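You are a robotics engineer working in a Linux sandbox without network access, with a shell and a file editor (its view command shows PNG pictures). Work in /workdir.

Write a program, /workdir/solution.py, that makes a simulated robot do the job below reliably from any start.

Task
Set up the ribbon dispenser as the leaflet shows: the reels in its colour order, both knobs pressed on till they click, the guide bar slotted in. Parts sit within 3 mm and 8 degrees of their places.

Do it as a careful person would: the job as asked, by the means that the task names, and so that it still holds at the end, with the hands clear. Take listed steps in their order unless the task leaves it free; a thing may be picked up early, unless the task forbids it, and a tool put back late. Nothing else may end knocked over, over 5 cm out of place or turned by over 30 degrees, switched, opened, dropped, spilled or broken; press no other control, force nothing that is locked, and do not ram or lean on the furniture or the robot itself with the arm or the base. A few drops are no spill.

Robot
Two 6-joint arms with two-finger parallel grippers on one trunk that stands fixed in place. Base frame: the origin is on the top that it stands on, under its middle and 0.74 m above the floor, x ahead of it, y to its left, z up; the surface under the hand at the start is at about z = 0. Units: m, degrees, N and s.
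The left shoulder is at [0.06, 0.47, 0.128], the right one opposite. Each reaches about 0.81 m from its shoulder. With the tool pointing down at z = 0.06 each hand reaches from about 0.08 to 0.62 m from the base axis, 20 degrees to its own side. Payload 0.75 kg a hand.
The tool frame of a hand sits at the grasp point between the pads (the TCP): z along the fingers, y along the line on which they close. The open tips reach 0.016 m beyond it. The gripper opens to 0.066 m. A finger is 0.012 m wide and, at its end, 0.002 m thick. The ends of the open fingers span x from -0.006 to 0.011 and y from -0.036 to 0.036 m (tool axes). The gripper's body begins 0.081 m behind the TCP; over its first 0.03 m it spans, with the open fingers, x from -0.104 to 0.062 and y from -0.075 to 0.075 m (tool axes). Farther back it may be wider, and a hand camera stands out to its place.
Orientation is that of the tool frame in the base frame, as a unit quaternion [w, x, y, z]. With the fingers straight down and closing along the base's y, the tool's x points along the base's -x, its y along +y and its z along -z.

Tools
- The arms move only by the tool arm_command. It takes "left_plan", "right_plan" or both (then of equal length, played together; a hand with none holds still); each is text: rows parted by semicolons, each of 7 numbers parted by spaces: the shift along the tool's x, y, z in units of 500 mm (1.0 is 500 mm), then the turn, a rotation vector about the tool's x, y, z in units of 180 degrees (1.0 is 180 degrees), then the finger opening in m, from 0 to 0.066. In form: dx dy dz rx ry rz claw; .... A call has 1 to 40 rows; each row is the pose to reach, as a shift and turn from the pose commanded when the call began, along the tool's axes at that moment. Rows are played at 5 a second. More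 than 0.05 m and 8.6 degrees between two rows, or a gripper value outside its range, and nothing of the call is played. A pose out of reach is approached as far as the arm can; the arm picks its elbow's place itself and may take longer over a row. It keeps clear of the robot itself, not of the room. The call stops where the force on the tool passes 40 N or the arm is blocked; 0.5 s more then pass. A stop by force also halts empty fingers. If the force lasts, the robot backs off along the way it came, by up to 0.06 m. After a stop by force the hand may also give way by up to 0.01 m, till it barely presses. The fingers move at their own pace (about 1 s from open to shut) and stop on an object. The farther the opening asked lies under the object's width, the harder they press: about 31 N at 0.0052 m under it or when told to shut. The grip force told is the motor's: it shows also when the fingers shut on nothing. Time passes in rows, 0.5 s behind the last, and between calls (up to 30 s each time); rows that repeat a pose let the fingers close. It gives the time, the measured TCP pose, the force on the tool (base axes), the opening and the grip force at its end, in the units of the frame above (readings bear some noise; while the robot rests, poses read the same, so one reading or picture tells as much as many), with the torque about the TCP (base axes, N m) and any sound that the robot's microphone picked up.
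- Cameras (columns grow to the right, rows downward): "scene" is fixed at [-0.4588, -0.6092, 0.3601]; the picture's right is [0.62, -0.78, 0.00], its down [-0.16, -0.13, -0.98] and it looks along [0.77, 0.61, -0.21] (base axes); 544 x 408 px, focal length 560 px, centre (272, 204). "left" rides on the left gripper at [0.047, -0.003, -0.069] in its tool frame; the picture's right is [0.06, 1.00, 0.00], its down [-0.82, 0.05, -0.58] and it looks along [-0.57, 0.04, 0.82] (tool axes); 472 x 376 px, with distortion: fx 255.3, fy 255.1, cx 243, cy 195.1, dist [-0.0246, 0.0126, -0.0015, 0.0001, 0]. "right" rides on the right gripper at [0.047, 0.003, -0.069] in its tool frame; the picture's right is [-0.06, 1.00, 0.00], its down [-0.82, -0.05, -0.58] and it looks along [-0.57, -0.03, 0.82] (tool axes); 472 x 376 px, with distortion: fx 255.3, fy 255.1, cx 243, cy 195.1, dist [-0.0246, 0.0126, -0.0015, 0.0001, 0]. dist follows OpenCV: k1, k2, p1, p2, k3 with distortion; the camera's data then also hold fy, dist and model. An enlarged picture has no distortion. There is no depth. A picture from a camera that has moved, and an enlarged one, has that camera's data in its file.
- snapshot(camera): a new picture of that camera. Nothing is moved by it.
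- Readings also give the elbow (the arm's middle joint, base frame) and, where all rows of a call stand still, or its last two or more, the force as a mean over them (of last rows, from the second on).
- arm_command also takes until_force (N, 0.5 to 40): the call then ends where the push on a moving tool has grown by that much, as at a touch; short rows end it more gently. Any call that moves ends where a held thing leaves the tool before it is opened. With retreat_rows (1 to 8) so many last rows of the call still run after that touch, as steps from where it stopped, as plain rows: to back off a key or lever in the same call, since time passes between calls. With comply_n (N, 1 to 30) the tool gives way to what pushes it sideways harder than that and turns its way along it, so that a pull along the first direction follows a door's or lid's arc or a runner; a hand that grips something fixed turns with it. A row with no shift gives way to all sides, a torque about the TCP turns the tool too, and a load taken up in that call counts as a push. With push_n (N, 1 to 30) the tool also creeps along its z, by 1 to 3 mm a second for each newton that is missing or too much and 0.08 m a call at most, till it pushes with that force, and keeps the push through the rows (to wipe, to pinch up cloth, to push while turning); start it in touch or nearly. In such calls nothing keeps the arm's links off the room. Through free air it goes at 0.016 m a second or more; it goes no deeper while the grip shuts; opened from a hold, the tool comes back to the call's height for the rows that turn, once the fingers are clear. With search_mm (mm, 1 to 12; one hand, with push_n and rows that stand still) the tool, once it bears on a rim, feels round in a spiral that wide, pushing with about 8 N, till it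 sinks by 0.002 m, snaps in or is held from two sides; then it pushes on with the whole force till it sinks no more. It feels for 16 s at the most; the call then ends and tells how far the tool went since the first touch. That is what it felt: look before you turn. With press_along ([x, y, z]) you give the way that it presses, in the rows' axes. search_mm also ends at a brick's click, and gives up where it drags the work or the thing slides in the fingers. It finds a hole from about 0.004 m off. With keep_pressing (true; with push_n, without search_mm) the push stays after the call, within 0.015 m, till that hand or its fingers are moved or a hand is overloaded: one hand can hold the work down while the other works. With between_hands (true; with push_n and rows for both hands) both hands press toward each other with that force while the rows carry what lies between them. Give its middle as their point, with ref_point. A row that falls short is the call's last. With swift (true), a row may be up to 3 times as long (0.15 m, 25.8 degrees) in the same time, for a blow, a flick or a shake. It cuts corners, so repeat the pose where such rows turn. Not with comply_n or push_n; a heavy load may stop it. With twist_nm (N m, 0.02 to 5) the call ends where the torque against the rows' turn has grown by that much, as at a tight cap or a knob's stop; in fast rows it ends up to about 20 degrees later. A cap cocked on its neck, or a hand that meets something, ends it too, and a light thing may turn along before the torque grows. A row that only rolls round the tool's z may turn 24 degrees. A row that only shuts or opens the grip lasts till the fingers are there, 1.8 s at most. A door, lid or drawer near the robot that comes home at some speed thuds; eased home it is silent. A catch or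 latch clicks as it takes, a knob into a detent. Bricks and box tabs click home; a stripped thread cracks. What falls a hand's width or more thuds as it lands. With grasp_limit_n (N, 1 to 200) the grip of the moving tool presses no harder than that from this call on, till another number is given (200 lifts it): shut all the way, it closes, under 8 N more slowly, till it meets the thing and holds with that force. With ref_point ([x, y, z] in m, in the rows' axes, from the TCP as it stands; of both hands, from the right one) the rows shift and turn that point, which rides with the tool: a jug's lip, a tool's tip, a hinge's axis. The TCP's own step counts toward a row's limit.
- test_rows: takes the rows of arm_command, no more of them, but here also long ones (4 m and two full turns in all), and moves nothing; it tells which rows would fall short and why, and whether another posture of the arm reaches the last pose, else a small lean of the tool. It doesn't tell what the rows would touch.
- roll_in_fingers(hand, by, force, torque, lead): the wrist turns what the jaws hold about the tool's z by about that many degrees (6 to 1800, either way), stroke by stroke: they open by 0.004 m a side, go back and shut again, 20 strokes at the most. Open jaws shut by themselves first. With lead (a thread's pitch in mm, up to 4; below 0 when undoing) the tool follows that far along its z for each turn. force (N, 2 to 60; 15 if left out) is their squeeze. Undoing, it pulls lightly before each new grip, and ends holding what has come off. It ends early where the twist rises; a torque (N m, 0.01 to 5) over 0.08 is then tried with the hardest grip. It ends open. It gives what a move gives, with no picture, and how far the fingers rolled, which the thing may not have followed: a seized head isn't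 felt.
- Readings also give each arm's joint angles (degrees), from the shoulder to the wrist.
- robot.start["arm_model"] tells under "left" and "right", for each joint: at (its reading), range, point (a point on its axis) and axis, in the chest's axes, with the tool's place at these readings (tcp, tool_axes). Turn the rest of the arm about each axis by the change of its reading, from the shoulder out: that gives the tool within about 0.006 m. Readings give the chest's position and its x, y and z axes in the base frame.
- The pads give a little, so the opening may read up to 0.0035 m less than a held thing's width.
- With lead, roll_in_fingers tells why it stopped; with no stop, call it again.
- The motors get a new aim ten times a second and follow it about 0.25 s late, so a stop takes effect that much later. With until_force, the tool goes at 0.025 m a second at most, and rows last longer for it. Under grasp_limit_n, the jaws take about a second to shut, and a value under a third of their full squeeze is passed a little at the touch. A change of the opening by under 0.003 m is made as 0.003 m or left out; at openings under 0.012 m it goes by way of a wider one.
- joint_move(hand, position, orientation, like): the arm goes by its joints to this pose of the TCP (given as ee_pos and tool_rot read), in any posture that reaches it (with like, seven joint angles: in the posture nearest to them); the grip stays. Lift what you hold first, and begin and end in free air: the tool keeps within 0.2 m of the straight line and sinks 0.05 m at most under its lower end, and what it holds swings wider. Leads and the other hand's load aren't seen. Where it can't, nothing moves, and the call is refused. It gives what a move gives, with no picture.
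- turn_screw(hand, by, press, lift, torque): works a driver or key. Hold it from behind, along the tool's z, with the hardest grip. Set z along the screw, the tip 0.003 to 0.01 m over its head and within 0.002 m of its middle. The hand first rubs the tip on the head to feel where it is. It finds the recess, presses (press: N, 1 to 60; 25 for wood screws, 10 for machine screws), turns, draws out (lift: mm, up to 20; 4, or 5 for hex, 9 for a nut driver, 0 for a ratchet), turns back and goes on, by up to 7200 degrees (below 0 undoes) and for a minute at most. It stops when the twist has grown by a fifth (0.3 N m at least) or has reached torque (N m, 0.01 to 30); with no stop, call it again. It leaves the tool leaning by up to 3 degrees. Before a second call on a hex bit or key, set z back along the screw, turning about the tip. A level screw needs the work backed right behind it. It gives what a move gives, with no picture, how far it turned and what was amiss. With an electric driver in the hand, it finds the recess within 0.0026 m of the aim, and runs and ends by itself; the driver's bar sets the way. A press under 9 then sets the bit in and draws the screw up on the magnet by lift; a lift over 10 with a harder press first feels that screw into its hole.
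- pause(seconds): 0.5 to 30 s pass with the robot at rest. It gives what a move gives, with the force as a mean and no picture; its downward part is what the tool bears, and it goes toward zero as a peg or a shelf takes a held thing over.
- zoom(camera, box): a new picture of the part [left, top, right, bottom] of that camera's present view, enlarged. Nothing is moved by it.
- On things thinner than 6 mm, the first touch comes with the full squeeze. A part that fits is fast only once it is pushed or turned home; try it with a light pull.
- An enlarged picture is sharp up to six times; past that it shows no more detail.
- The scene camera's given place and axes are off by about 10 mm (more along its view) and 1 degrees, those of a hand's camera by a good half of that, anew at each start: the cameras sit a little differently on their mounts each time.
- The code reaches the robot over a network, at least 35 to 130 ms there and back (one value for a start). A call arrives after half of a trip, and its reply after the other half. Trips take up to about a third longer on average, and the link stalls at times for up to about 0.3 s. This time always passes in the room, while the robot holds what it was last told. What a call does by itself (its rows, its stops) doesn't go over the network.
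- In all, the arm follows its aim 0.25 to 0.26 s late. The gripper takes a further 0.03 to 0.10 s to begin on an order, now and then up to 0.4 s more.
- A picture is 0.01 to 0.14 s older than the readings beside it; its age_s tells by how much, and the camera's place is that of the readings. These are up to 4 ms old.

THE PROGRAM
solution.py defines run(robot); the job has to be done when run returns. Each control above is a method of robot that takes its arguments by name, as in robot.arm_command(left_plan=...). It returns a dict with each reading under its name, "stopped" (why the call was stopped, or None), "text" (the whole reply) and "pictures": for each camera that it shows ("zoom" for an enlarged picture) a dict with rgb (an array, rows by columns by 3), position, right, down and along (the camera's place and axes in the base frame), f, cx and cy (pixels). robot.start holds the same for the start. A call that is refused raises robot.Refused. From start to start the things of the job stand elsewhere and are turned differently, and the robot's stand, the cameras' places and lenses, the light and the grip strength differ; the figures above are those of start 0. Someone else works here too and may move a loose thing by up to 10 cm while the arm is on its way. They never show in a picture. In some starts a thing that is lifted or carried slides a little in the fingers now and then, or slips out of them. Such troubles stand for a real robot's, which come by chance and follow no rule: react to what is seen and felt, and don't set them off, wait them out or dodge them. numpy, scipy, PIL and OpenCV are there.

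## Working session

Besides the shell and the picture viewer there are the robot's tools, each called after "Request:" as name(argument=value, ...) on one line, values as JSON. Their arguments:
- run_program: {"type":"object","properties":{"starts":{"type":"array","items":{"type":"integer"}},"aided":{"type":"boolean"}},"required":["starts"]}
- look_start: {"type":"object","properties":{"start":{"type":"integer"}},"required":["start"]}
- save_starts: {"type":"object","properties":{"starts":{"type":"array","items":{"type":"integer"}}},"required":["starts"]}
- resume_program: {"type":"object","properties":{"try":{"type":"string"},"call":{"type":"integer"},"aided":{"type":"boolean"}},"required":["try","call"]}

Start 0 reads:
time_s: 0.0
left_ee_pos: [0.3402, 0.0941, 0.2569]
left_tool_rot: [-0.007, 0.003, 1.0, 0.009]
left_force: [1.2, -1.3, 0.5]
left_moment: [0.06, 0.0, -0.03]
left_gripper_width: 0.066
left_gripper_force: 0.0
left_joint angles: [53.3, 26.3, 0.0, 47.2, 0.0, 107.9, 53.0]
left_elbow: [0.171, 0.3208, 0.371]
right_ee_pos: [0.3357, -0.2494, 0.2772]
right_tool_rot: [-0.008, -0.002, 1.0, -0.007]
right_force: [-1.1, 0.0, -0.5]
right_moment: [0.01, 0.0, -0.02]
right_gripper_width: 0.066
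right_gripper_force: 0.0
right_joint angles: [38.7, 0.3, 0.0, 80.2, -0.1, 100.7, 38.4]
right_elbow: [0.108, -0.4319, 0.4279]
chest position: [0.0, 0.0002, 0.128]
chest axes: [[1.0, 0.0004, 0.0], [-0.0004, 1.0, 0.0], [0.0, 0.0, 1.0]]
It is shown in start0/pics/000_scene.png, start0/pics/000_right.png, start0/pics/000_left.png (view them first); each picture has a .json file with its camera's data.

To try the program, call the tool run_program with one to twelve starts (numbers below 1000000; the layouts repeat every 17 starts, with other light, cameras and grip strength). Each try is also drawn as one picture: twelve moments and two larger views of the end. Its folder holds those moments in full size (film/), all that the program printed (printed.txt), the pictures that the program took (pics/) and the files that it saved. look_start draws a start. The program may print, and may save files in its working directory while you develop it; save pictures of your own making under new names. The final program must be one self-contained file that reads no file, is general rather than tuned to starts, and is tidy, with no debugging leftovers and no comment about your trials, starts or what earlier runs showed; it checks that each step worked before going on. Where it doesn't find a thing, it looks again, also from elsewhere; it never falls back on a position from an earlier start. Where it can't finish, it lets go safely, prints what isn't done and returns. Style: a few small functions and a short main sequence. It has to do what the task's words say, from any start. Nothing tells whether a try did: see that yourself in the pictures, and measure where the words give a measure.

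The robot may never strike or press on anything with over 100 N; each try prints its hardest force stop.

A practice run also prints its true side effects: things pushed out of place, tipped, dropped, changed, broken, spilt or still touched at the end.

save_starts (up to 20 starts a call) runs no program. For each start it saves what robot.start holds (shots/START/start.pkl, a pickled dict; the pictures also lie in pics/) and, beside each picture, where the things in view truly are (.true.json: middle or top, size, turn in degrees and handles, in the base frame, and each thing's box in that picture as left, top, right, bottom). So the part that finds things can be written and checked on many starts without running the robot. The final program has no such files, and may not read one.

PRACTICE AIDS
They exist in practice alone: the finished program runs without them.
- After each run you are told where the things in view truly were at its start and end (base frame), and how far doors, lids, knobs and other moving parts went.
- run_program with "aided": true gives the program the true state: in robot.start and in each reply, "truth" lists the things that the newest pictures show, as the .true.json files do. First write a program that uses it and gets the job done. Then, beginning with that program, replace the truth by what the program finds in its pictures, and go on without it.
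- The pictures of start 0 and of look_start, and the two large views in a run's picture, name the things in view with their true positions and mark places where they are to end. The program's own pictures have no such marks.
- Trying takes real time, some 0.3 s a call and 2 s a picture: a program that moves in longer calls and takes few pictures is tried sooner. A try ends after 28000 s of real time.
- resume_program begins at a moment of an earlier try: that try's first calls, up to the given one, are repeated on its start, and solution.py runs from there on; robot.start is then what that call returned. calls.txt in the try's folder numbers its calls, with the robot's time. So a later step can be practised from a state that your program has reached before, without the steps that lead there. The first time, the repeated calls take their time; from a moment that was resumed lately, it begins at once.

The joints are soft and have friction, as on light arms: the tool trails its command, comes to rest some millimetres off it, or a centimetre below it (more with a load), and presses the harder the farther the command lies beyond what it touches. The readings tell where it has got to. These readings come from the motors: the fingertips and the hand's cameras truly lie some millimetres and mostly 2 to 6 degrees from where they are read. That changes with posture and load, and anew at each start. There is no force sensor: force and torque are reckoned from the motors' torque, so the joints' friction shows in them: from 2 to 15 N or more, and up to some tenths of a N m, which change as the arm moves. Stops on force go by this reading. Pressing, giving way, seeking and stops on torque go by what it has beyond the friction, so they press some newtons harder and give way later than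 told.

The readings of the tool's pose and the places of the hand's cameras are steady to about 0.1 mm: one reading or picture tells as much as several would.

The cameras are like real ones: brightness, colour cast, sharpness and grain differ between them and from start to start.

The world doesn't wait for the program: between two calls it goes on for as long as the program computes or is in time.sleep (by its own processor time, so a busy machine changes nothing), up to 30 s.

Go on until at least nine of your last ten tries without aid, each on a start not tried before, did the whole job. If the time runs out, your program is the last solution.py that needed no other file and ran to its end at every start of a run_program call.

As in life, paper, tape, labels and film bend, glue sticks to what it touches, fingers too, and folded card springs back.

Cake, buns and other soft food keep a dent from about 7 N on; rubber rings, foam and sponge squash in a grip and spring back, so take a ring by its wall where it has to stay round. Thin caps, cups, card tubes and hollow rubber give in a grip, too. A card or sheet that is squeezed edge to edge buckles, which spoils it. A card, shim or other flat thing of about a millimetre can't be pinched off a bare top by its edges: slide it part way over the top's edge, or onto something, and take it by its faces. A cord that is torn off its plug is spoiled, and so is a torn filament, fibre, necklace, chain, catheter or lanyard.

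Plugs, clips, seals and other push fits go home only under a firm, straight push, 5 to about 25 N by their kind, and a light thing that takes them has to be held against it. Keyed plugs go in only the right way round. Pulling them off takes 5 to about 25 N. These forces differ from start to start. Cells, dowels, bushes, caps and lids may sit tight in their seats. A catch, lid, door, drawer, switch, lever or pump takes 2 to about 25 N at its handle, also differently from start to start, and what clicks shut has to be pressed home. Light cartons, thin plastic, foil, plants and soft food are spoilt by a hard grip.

```bash
cd /workdir; ls -laR . | head -60; for f in start0/pics/*.json; do echo $f; cat $f; echo; done; nproc; free -g
```

```text
.:
total 16
drwxr-xr-x  4 agent agent 4096 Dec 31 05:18 .
drwxr-xr-x 22 root  root  4096 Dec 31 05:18 ..
drwxr-xr-x  2 agent agent 4096 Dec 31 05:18 pics
drwxr-xr-x  3 agent agent 4096 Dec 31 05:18 start0

./pics:
total 8
drwxr-xr-x 2 agent agent 4096 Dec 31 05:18 .
drwxr-xr-x 4 agent agent 4096 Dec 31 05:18 ..

./start0:
total 12
drwxr-xr-x 3 agent agent 4096 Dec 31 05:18 .
drwxr-xr-x 4 agent agent 4096 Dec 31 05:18 ..
drwxr-xr-x 2 agent agent 4096 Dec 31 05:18 pics

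./start0/pics:
total 824
drwxr-xr-x 2 agent agent   4096 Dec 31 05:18 .
drwxr-xr-x 3 agent agent   4096 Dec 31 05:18 ..
-rw-r--r-- 1 agent agent    276 Jan  1  1970 000_left.json
-rw-r--r-- 1 agent agent 267033 Jan  1  1970 000_left.png
-rw-r--r-- 1 agent agent    280 Jan  1  1970 000_right.json
-rw-r--r-- 1 agent agent 204523 Jan  1  1970 000_right.png
-rw-r--r-- 1 agent agent    199 Jan  1  1970 000_scene.json
-rw-r--r-- 1 agent agent 347477 Jan  1  1970 000_scene.png
start0/pics/000_left.json
{"position": [0.2937, 0.0903, 0.326], "right": [-0.0541, 0.9984, 0.0173], "down": [0.8252, 0.0348, 0.5639], "along": [0.5624, 0.0448, -0.8257], "f": 255.3, "cx": 243.0, "cy": 195.1, "fy": 255.1, "dist": [-0.0246, 0.0126, -0.0015, 0.0001, 0], "model": "radial", "age_s": 0.018}
start0/pics/000_right.json
{"position": [0.2886, -0.2454, 0.3471], "right": [0.0564, 0.9983, -0.0163], "down": [0.8257, -0.0374, 0.5629], "along": [0.5613, -0.0453, -0.8263], "f": 255.3, "cx": 243.0, "cy": 195.1, "fy": 255.1, "dist": [-0.0246, 0.0126, -0.0015, 0.0001, 0], "model": "radial", "age_s": 0.036}
start0/pics/000_scene.json
{"position": [-0.4588, -0.6092, 0.3601], "right": [0.6218, -0.7831, 0.0], "down": [-0.1633, -0.1297, -0.978], "along": [0.7659, 0.6082, -0.2085], "f": 560.5, "cx": 272.0, "cy": 204.0, "age_s": 0.025}
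2
               total        used        free      shared  buff/cache   available
Mem:               3           0           3           0           0           3
Swap:              0           0           0
```

View /workdir/start0/pics/000_scene.png

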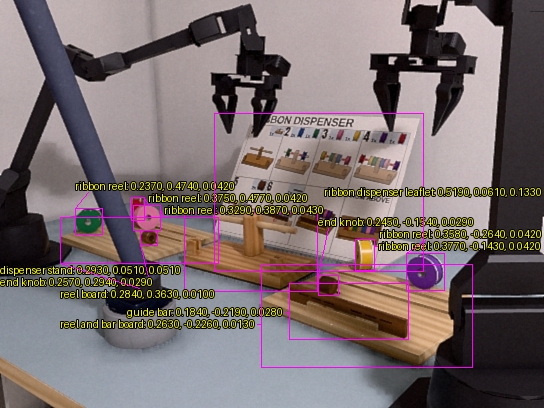

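View /workdir/start0/pics/000_right.png

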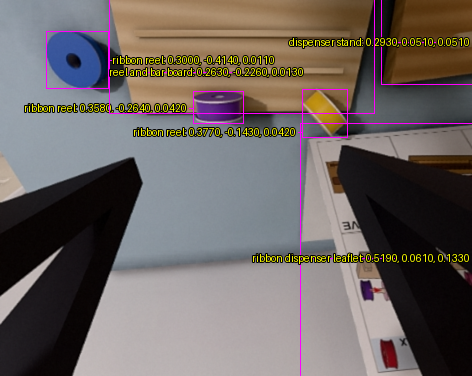

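View /workdir/start0/pics/000_left.png

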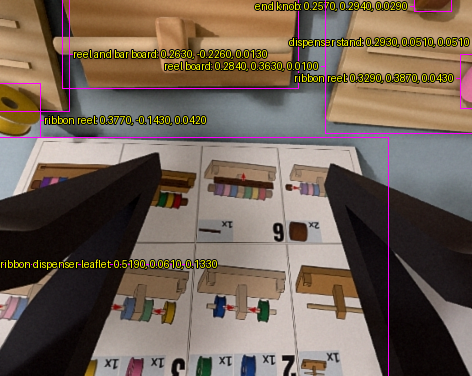

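Request:
save_starts(starts=[0,1,2,3,4,5,6,7,8,9,10,11,12,13,14,15,16])

```text
shots/0: start.pkl, pics/000_scene.true.json, pics/000_right.true.json, pics/000_left.true.json
shots/1: start.pkl, pics/000_scene.true.json, pics/000_right.true.json, pics/000_left.true.json
shots/2: start.pkl, pics/000_scene.true.json, pics/000_right.true.json, pics/000_left.true.json
shots/3: start.pkl, pics/000_scene.true.json, pics/000_right.true.json, pics/000_left.true.json
shots/4: start.pkl, pics/000_scene.true.json, pics/000_right.true.json, pics/000_left.true.json
shots/5: start.pkl, pics/000_scene.true.json, pics/000_right.true.json, pics/000_left.true.json
shots/6: start.pkl, pics/000_scene.true.json, pics/000_right.true.json, pics/000_left.true.json
shots/7: start.pkl, pics/000_scene.true.json, pics/000_right.true.json, pics/000_left.true.json
shots/8: start.pkl, pics/000_scene.true.json, pics/000_right.true.json, pics/000_left.true.json
shots/9: start.pkl, pics/000_scene.true.json, pics/000_right.true.json, pics/000_left.true.json
shots/10: start.pkl, pics/000_scene.true.json, pics/000_right.true.json, pics/000_left.true.json
shots/11: start.pkl, pics/000_scene.true.json, pics/000_right.true.json, pics/000_left.true.json
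shots/12: start.pkl, pics/000_scene.true.json, pics/000_right.true.json, pics/000_left.true.json
shots/13: start.pkl, pics/000_scene.true.json, pics/000_right.true.json, pics/000_left.true.json
shots/14: start.pkl, pics/000_scene.true.json, pics/000_right.true.json, pics/000_left.true.json
shots/15: start.pkl, pics/000_scene.true.json, pics/000_right.true.json, pics/000_left.true.json
shots/16: start.pkl, pics/000_scene.true.json, pics/000_right.true.json, pics/000_left.true.json
```

Request:
look_start(start=1)

```text
time_s: 0.0
left_ee_pos: [0.3343, 0.1114, 0.2222]
left_tool_rot: [-0.007, 0.004, 1.0, 0.01]
left_force: [1.0, 0.1, -0.6]
left_moment: [-0.03, -0.01, -0.01]
left_gripper_width: 0.0661
left_gripper_force: 0.0
left_joint angles: [52.6, 19.9, 0.0, 64.0, 0.0, 97.5, 52.1]
left_elbow: [0.156, 0.3449, 0.3902]
right_ee_pos: [0.3431, -0.2383, 0.2582]
right_tool_rot: [-0.008, -0.002, 1.0, -0.007]
right_force: [-0.1, -0.8, 0.8]
right_moment: [0.03, 0.02, 0.01]
right_gripper_width: 0.0661
right_gripper_force: 0.0
right_joint angles: [39.3, 2.4, 0.0, 81.4, 0.0, 97.5, 39.0]
right_elbow: [0.1162, -0.424, 0.425]
chest position: [0.0, -0.0001, 0.128]
chest axes: [[1.0, 0.0, 0.0], [0.0, 1.0, 0.0], [0.0, 0.0, 1.0]]
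pictures: runs/002_start1/pics/000_scene.png, runs/002_start1/pics/000_right.png, runs/002_start1/pics/000_left.png
```

```bash
cd /workdir; ls -R shots/0; for f in shots/0/pics/*.true.json; do echo $f; cat $f; echo; done; python3 -c "
import pickle
d=pickle.load(open('shots/0/start.pkl','rb'))
for k,v in d.items():
    if k=='pictures':
        for c,p in v.items(): print(c,{a:(b if a!='rgb' else b.shape) for a,b in p.items()})
    else: print(k,repr(v))
"; python3 -V; python3 -c "import cv2,scipy,numpy;print(cv2.__version__,scipy.__version__,numpy.__version__)"; pip list 2>/dev/null
```

```text
shots/0:
pics
start.pkl

shots/0/pics:
000_left.json
000_left.png
000_left.true.json
000_right.json
000_right.png
000_right.true.json
000_scene.json
000_scene.png
000_scene.true.json
shots/0/pics/000_left.true.json
{"time_s": 0.0, "things": [{"name": "dispenser stand", "centre": [0.293, 0.051, 0.051], "size": [0.224, 0.116, 0.102], "yaw": -88.0, "tilt": 0, "foot_top_z": [0.0, 0.102], "box": [62, -1, 298, 88]}, {"name": "ribbon reel", "centre": [0.375, 0.477, 0.042], "size": [0.022, 0.054, 0.054], "yaw": 132.0, "tilt": 0, "foot_top_z": [0.015, 0.069]}, {"name": "ribbon reel", "centre": [0.377, -0.143, 0.042], "size": [0.022, 0.054, 0.054], "yaw": -49.0, "tilt": 0, "foot_top_z": [0.015, 0.069], "box": [-3, 83, 40, 137]}, {"name": "ribbon reel", "centre": [0.237, 0.474, 0.042], "size": [0.022, 0.054, 0.054], "yaw": -138.0, "tilt": 0, "foot_top_z": [0.015, 0.069]}, {"name": "ribbon reel", "centre": [0.3, -0.414, 0.011], "size": [0.022, 0.054, 0.054], "yaw": 129.0, "tilt": 90, "foot_top_z": [0.0, 0.022]}, {"name": "ribbon reel", "centre": [0.329, 0.387, 0.043], "size": [0.022, 0.054, 0.054], "yaw": -107.0, "tilt": 5, "foot_top_z": [0.014, 0.072], "box": [460, 54, 489, 108]}, {"name":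 "ribbon reel", "centre": [0.358, -0.264, 0.042], "size": [0.022, 0.054, 0.054], "yaw": 176.0, "tilt": 0, "foot_top_z": [0.015, 0.069]}, {"name": "guide bar", "centre": [0.184, -0.219, 0.028], "size": [0.2, 0.006, 0.026], "yaw": -95.0, "tilt": 0, "foot_top_z": [0.015, 0.041]}, {"name": "end knob", "centre": [0.257, 0.294, 0.029], "size": [0.028, 0.028, 0.023], "yaw": -2.0, "tilt": 90, "foot_top_z": [0.015, 0.043], "box": [414, -2, 451, 11]}, {"name": "end knob", "centre": [0.245, -0.154, 0.029], "size": [0.028, 0.028, 0.023], "yaw": 175.0, "tilt": 90, "foot_top_z": [0.015, 0.044]}, {"name": "ribbon dispenser leaflet", "centre": [0.519, 0.061, 0.133], "size": [0.42, 0.193, 0.265], "yaw": -91.0, "tilt": 0, "foot_top_z": [0.0, 0.265], "box": [-3, 137, 388, 390]}, {"name": "reel and bar board", "centre": [0.263, -0.226, 0.013], "size": [0.27, 0.22, 0.025], "yaw": -95.0, "tilt": 0, "foot_top_z": [0.0, 0.025], "box": [-4, -2, 69, 111]}, {"name": "reel board", "centre": [0.284, 0.363, 0.01], "size": [0.27, 0.22, 0.02], "yaw": -93.0, "tilt": 0, "foot_top_z": [0.0, 0.02], "box": [325, -2, 490, 133]}]}
shots/0/pics/000_right.true.json
{"time_s": 0.0, "things": [{"name": "dispenser stand", "centre": [0.293, 0.051, 0.051], "size": [0.224, 0.116, 0.102], "yaw": -88.0, "tilt": 0, "foot_top_z": [0.0, 0.102], "box": [381, -2, 490, 84]}, {"name": "ribbon reel", "centre": [0.375, 0.477, 0.042], "size": [0.022, 0.054, 0.054], "yaw": 132.0, "tilt": 0, "foot_top_z": [0.015, 0.069]}, {"name": "ribbon reel", "centre": [0.377, -0.143, 0.042], "size": [0.022, 0.054, 0.054], "yaw": -49.0, "tilt": 0, "foot_top_z": [0.015, 0.069], "box": [302, 89, 347, 137]}, {"name": "ribbon reel", "centre": [0.237, 0.474, 0.042], "size": [0.022, 0.054, 0.054], "yaw": -138.0, "tilt": 0, "foot_top_z": [0.015, 0.069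]}, {"name": "ribbon reel", "centre": [0.3, -0.414, 0.011], "size": [0.022, 0.054, 0.054], "yaw": 129.0, "tilt": 90, "foot_top_z": [0.0, 0.022], "box": [46, 31, 108, 88]}, {"name": "ribbon reel", "centre": [0.329, 0.387, 0.043], "size": [0.022, 0.054, 0.054], "yaw": -107.0, "tilt": 5, "foot_top_z": [0.014, 0.072]}, {"name": "ribbon reel", "centre": [0.358, -0.264, 0.042], "size": [0.022, 0.054, 0.054], "yaw": 176.0, "tilt": 0, "foot_top_z": [0.015, 0.069], "box": [193, 91, 243, 123]}, {"name": "guide bar", "centre": [0.184, -0.219, 0.028], "size": [0.2, 0.006, 0.026], "yaw": -95.0, "tilt": 0, "foot_top_z": [0.015, 0.041]}, {"name": "end knob", "centre": [0.257, 0.294, 0.029], "size": [0.028, 0.028, 0.023], "yaw": -2.0, "tilt": 90, "foot_top_z": [0.015, 0.043]}, {"name": "end knob", "centre": [0.245, -0.154, 0.029], "size": [0.028, 0.028, 0.023], "yaw": 175.0, "tilt": 90, "foot_top_z": [0.015, 0.044]}, {"name": "ribbon dispenser leaflet", "centre": [0.519, 0.061, 0.133], "size": [0.42, 0.193, 0.265], "yaw": -91.0, "tilt": 0, "foot_top_z": [0.0, 0.265], "box": [300, 123, 489, 390]}, {"name": "reel and bar board", "centre": [0.263, -0.226, 0.013], "size": [0.27, 0.22, 0.025], "yaw": -95.0, "tilt": 0, "foot_top_z": [0.0, 0.025], "box": [109, -1, 374, 113]}, {"name": "reel board", "centre": [0.284, 0.363, 0.01], "size": [0.27, 0.22, 0.02], "yaw": -93.0, "tilt": 0, "foot_top_z": [0.0, 0.02]}]}
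shots/0/pics/000_scene.true.json
{"time_s": 0.0, "things": [{"name": "dispenser stand", "centre": [0.293, 0.051, 0.051], "size": [0.224, 0.116, 0.102], "yaw": -88.0, "tilt": 0, "foot_top_z": [0.0, 0.102], "box": [184, 212, 317, 291]}, {"name": "ribbon reel", "centre": [0.375, 0.477, 0.042], "size": [0.022, 0.054, 0.054], "yaw": 132.0, "tilt": 0, "foot_top_z": [0.015, 0.069], "box": [131, 197, 144, 220]}, {"name": "ribbon reel", "centre": [0.377, -0.143, 0.042], "size": [0.022, 0.054, 0.054], "yaw": -49.0, "tilt": 0, "foot_top_z": [0.015, 0.069], "box": [355, 239, 374, 270]}, {"name": "ribbon reel", "centre": [0.237, 0.474, 0.042], "size": [0.022, 0.054, 0.054], "yaw": -138.0, "tilt": 0, "foot_top_z": [0.015, 0.069], "box": [75, 208, 102, 234]}, {"name": "ribbon reel", "centre": [0.3, -0.414, 0.011], "size": [0.022, 0.054, 0.054], "yaw": 129.0, "tilt": 90, "foot_top_z": [0.0, 0.022]}, {"name": "ribbon reel", "centre": [0.329, 0.387, 0.043], "size": [0.022, 0.054, 0.054], "yaw": -107.0, "tilt": 5, "foot_top_z": [0.014, 0.072], "box": [133, 205, 160, 230]}, {"name": "ribbon reel", "centre": [0.358, -0.264, 0.042], "size": [0.022, 0.054, 0.054], "yaw": 176.0, "tilt": 0, "foot_top_z": [0.015, 0.069], "box": [406, 253, 444, 290]}, {"name": "guide bar", "centre": [0.184, -0.219, 0.028], "size": [0.2, 0.006, 0.026], "yaw": -95.0, "tilt": 0, "foot_top_z": [0.015, 0.041], "box": [289, 283, 408, 339]}, {"name": "end knob", "centre": [0.257, 0.294, 0.029], "size": [0.028, 0.028, 0.023], "yaw": -2.0, "tilt": 90, "foot_top_z": [0.015, 0.043], "box": [140, 230, 157, 245]}, {"name": "end knob", "centre": [0.245, -0.154, 0.029], "size": [0.028, 0.028, 0.023], "yaw": 175.0, "tilt": 90, "foot_top_z": [0.015, 0.044], "box": [318, 275, 338, 295]}, {"name": "ribbon dispenser leaflet", "centre":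 [0.519, 0.061, 0.133], "size": [0.42, 0.193, 0.265], "yaw": -91.0, "tilt": 0, "foot_top_z": [0.0, 0.265], "box": [214, 113, 423, 271]}, {"name": "reel and bar board", "centre": [0.263, -0.226, 0.013], "size": [0.27, 0.22, 0.025], "yaw": -95.0, "tilt": 0, "foot_top_z": [0.0, 0.025], "box": [261, 264, 472, 367]}, {"name": "reel board", "centre": [0.284, 0.363, 0.01], "size": [0.27, 0.22, 0.02], "yaw": -93.0, "tilt": 0, "foot_top_z": [0.0, 0.02], "box": [60, 217, 218, 263]}]}
stopped None
text 'time_s: 0.0\nleft_ee_pos: [0.3402, 0.0941, 0.2569]\nleft_tool_rot: [-0.007, 0.003, 1.0, 0.009]\nleft_force: [1.2, -1.3, 0.5]\nleft_moment: [0.06, 0.0, -0.03]\nleft_gripper_width: 0.066\nleft_gripper_force: 0.0\nleft_joint angles: [53.3, 26.3, 0.0, 47.2, 0.0, 107.9, 53.0]\nleft_elbow: [0.171, 0.3208, 0.371]\nright_ee_pos: [0.3357, -0.2494, 0.2772]\nright_tool_rot: [-0.008, -0.002, 1.0, -0.007]\nright_force: [-1.1, 0.0, -0.5]\nright_moment: [0.01, 0.0, -0.02]\nright_gripper_width: 0.066\nright_gripper_force: 0.0\nright_joint angles: [38.7, 0.3, 0.0, 80.2, -0.1, 100.7, 38.4]\nright_elbow: [0.108, -0.4319, 0.4279]\nchest position: [0.0, 0.0002, 0.128]\nchest axes: [[1.0, 0.0004, 0.0], [-0.0004, 1.0, 0.0], [0.0, 0.0, 1.0]]'
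time_s 0.0
left_ee_pos [0.3402, 0.0941, 0.2569]
left_tool_rot [-0.007, 0.003, 1.0, 0.009]
left_force [1.2, -1.3, 0.5]
left_moment [0.06, 0.0, -0.03]
left_gripper_width 0.066
left_gripper_force 0.0
left_joint angles [53.3, 26.3, 0.0, 47.2, 0.0, 107.9, 53.0]
left_elbow [0.171, 0.3208, 0.371]
right_ee_pos [0.3357, -0.2494, 0.2772]
right_tool_rot [-0.008, -0.002, 1.0, -0.007]
right_force [-1.1, 0.0, -0.5]
right_moment [0.01, 0.0, -0.02]
right_gripper_width 0.066
right_gripper_force 0.0
right_joint angles [38.7, 0.3, 0.0, 80.2, -0.1, 100.7, 38.4]
right_elbow [0.108, -0.4319, 0.4279]
chest position [0.0, 0.0002, 0.128]
chest axes [[1.0, 0.0004, 0.0], [-0.0004, 1.0, 0.0], [0.0, 0.0, 1.0]]
scene {'position': array([-0.4588, -0.6092,  0.3601]), 'right': array([ 0.6218, -0.7831,  0.    ]), 'down': array([-0.1633, -0.1297, -0.978 ]), 'along': array([ 0.7659,  0.6082, -0.2085]), 'f': 560.5, 'cx': 272.0, 'cy': 204.0, 'age_s': 0.025, 'rgb': (408, 544, 3)}
right {'position': array([ 0.2886, -0.2454,  0.3471]), 'right': array([ 0.0564,  0.9983, -0.0163]), 'down': array([ 0.8257, -0.0374,  0.5629]), 'along': array([ 0.5613, -0.0453, -0.8263]), 'f': 255.3, 'cx': 243.0, 'cy': 195.1, 'fy': 255.1, 'dist': array([-0.0246,  0.0126, -0.0015,  0.0001,  0.    ]), 'model': 'radial', 'age_s': 0.036, 'rgb': (376, 472, 3)}
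left {'position': array([0.2937, 0.0903, 0.326 ]), 'right': array([-0.0541,  0.9984,  0.0173]), 'down': array([0.8252, 0.0348, 0.5639]), 'along': array([ 0.5624,  0.0448, -0.8257]), 'f': 255.3, 'cx': 243.0, 'cy': 195.1, 'fy': 255.1, 'dist': array([-0.0246,  0.0126, -0.0015,  0.0001,  0.    ]), 'model': 'radial', 'age_s': 0.018, 'rgb': (376, 472, 3)}
arm_model {'left': {'at': [53.29, 26.26, 0.0, 47.17, 0.04, 107.9, 52.95], 'range': [[-175.0, 175.0], [-104.0, 70.0], [0.0, 0.0], [2.0, 178.0], [-175.0, 175.0], [-105.0, 126.0], [-175.0, 175.0]], 'point': [[0.06, 0.47, -0.048], [0.06, 0.47, 0.0], [0.06, 0.47, 0.0], [0.1713, 0.3208, 0.2427], [0.2858, 0.1671, 0.2998], [0.3431, 0.0903, 0.3283], [0.3416, 0.0922, 0.2236]], 'axis': [[0.0, 0.0, -1.0], [0.8017, 0.5977, 0.0], [0.0, 0.0, 0.0], [0.8017, 0.5977, 0.0], [-0.5729, 0.7684, -0.2852], [0.8018, 0.5976, -0.0006], [0.0144, -0.0182, 0.9997]], 'slides': [False, False, False, False, False, False, False], 'tcp': [0.3403, 0.0939, 0.1286], 'tool_axes': [[-0.9999, 0.0052, 0.0137], [0.0054, 0.9998, 0.0181], [-0.0136, 0.0182, -0.9997]]}, 'right': {'at': [38.68, 0.32, 0.0, 80.23, -0.06, 100.65, 38.43], 'range': [[-175.0, 175.0], [-104.0, 70.0], [0.0, 0.0], [2.0, 178.0], [-175.0, 175.0], [-105.0, 126.0], [-175.0, 175.0]], 'point': [[0.06, -0.47, -0.048], [0.06, -0.47, 0.0], [0.06, -0.47, 0.0], [0.1078, -0.4317, 0.2997], [0.2618, -0.3084, 0.3325], [0.3388, -0.2468, 0.3489], [0.3372, -0.2482, 0.2442]], 'axis': [[0.0, 0.0, 1.0], [-0.625, 0.7806, 0.0], [0.0, 0.0, 0.0], [-0.625, 0.7806, 0.0], [0.77, 0.6165, 0.1642], [-0.6248, 0.7807, -0.001], [-0.0157, -0.0139, -0.9998]], 'slides': [False, False, False, False, False, False, False], 'tcp': [0.3358, -0.2496, 0.1492], 'tool_axes': [[-0.9999, -0.0032, 0.015], [-0.0034, 0.9999, -0.0139], [-0.0149, -0.0139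, -0.9998]]}}
Python 3.13.15
4.12.0 1.16.1 2.3.5
```

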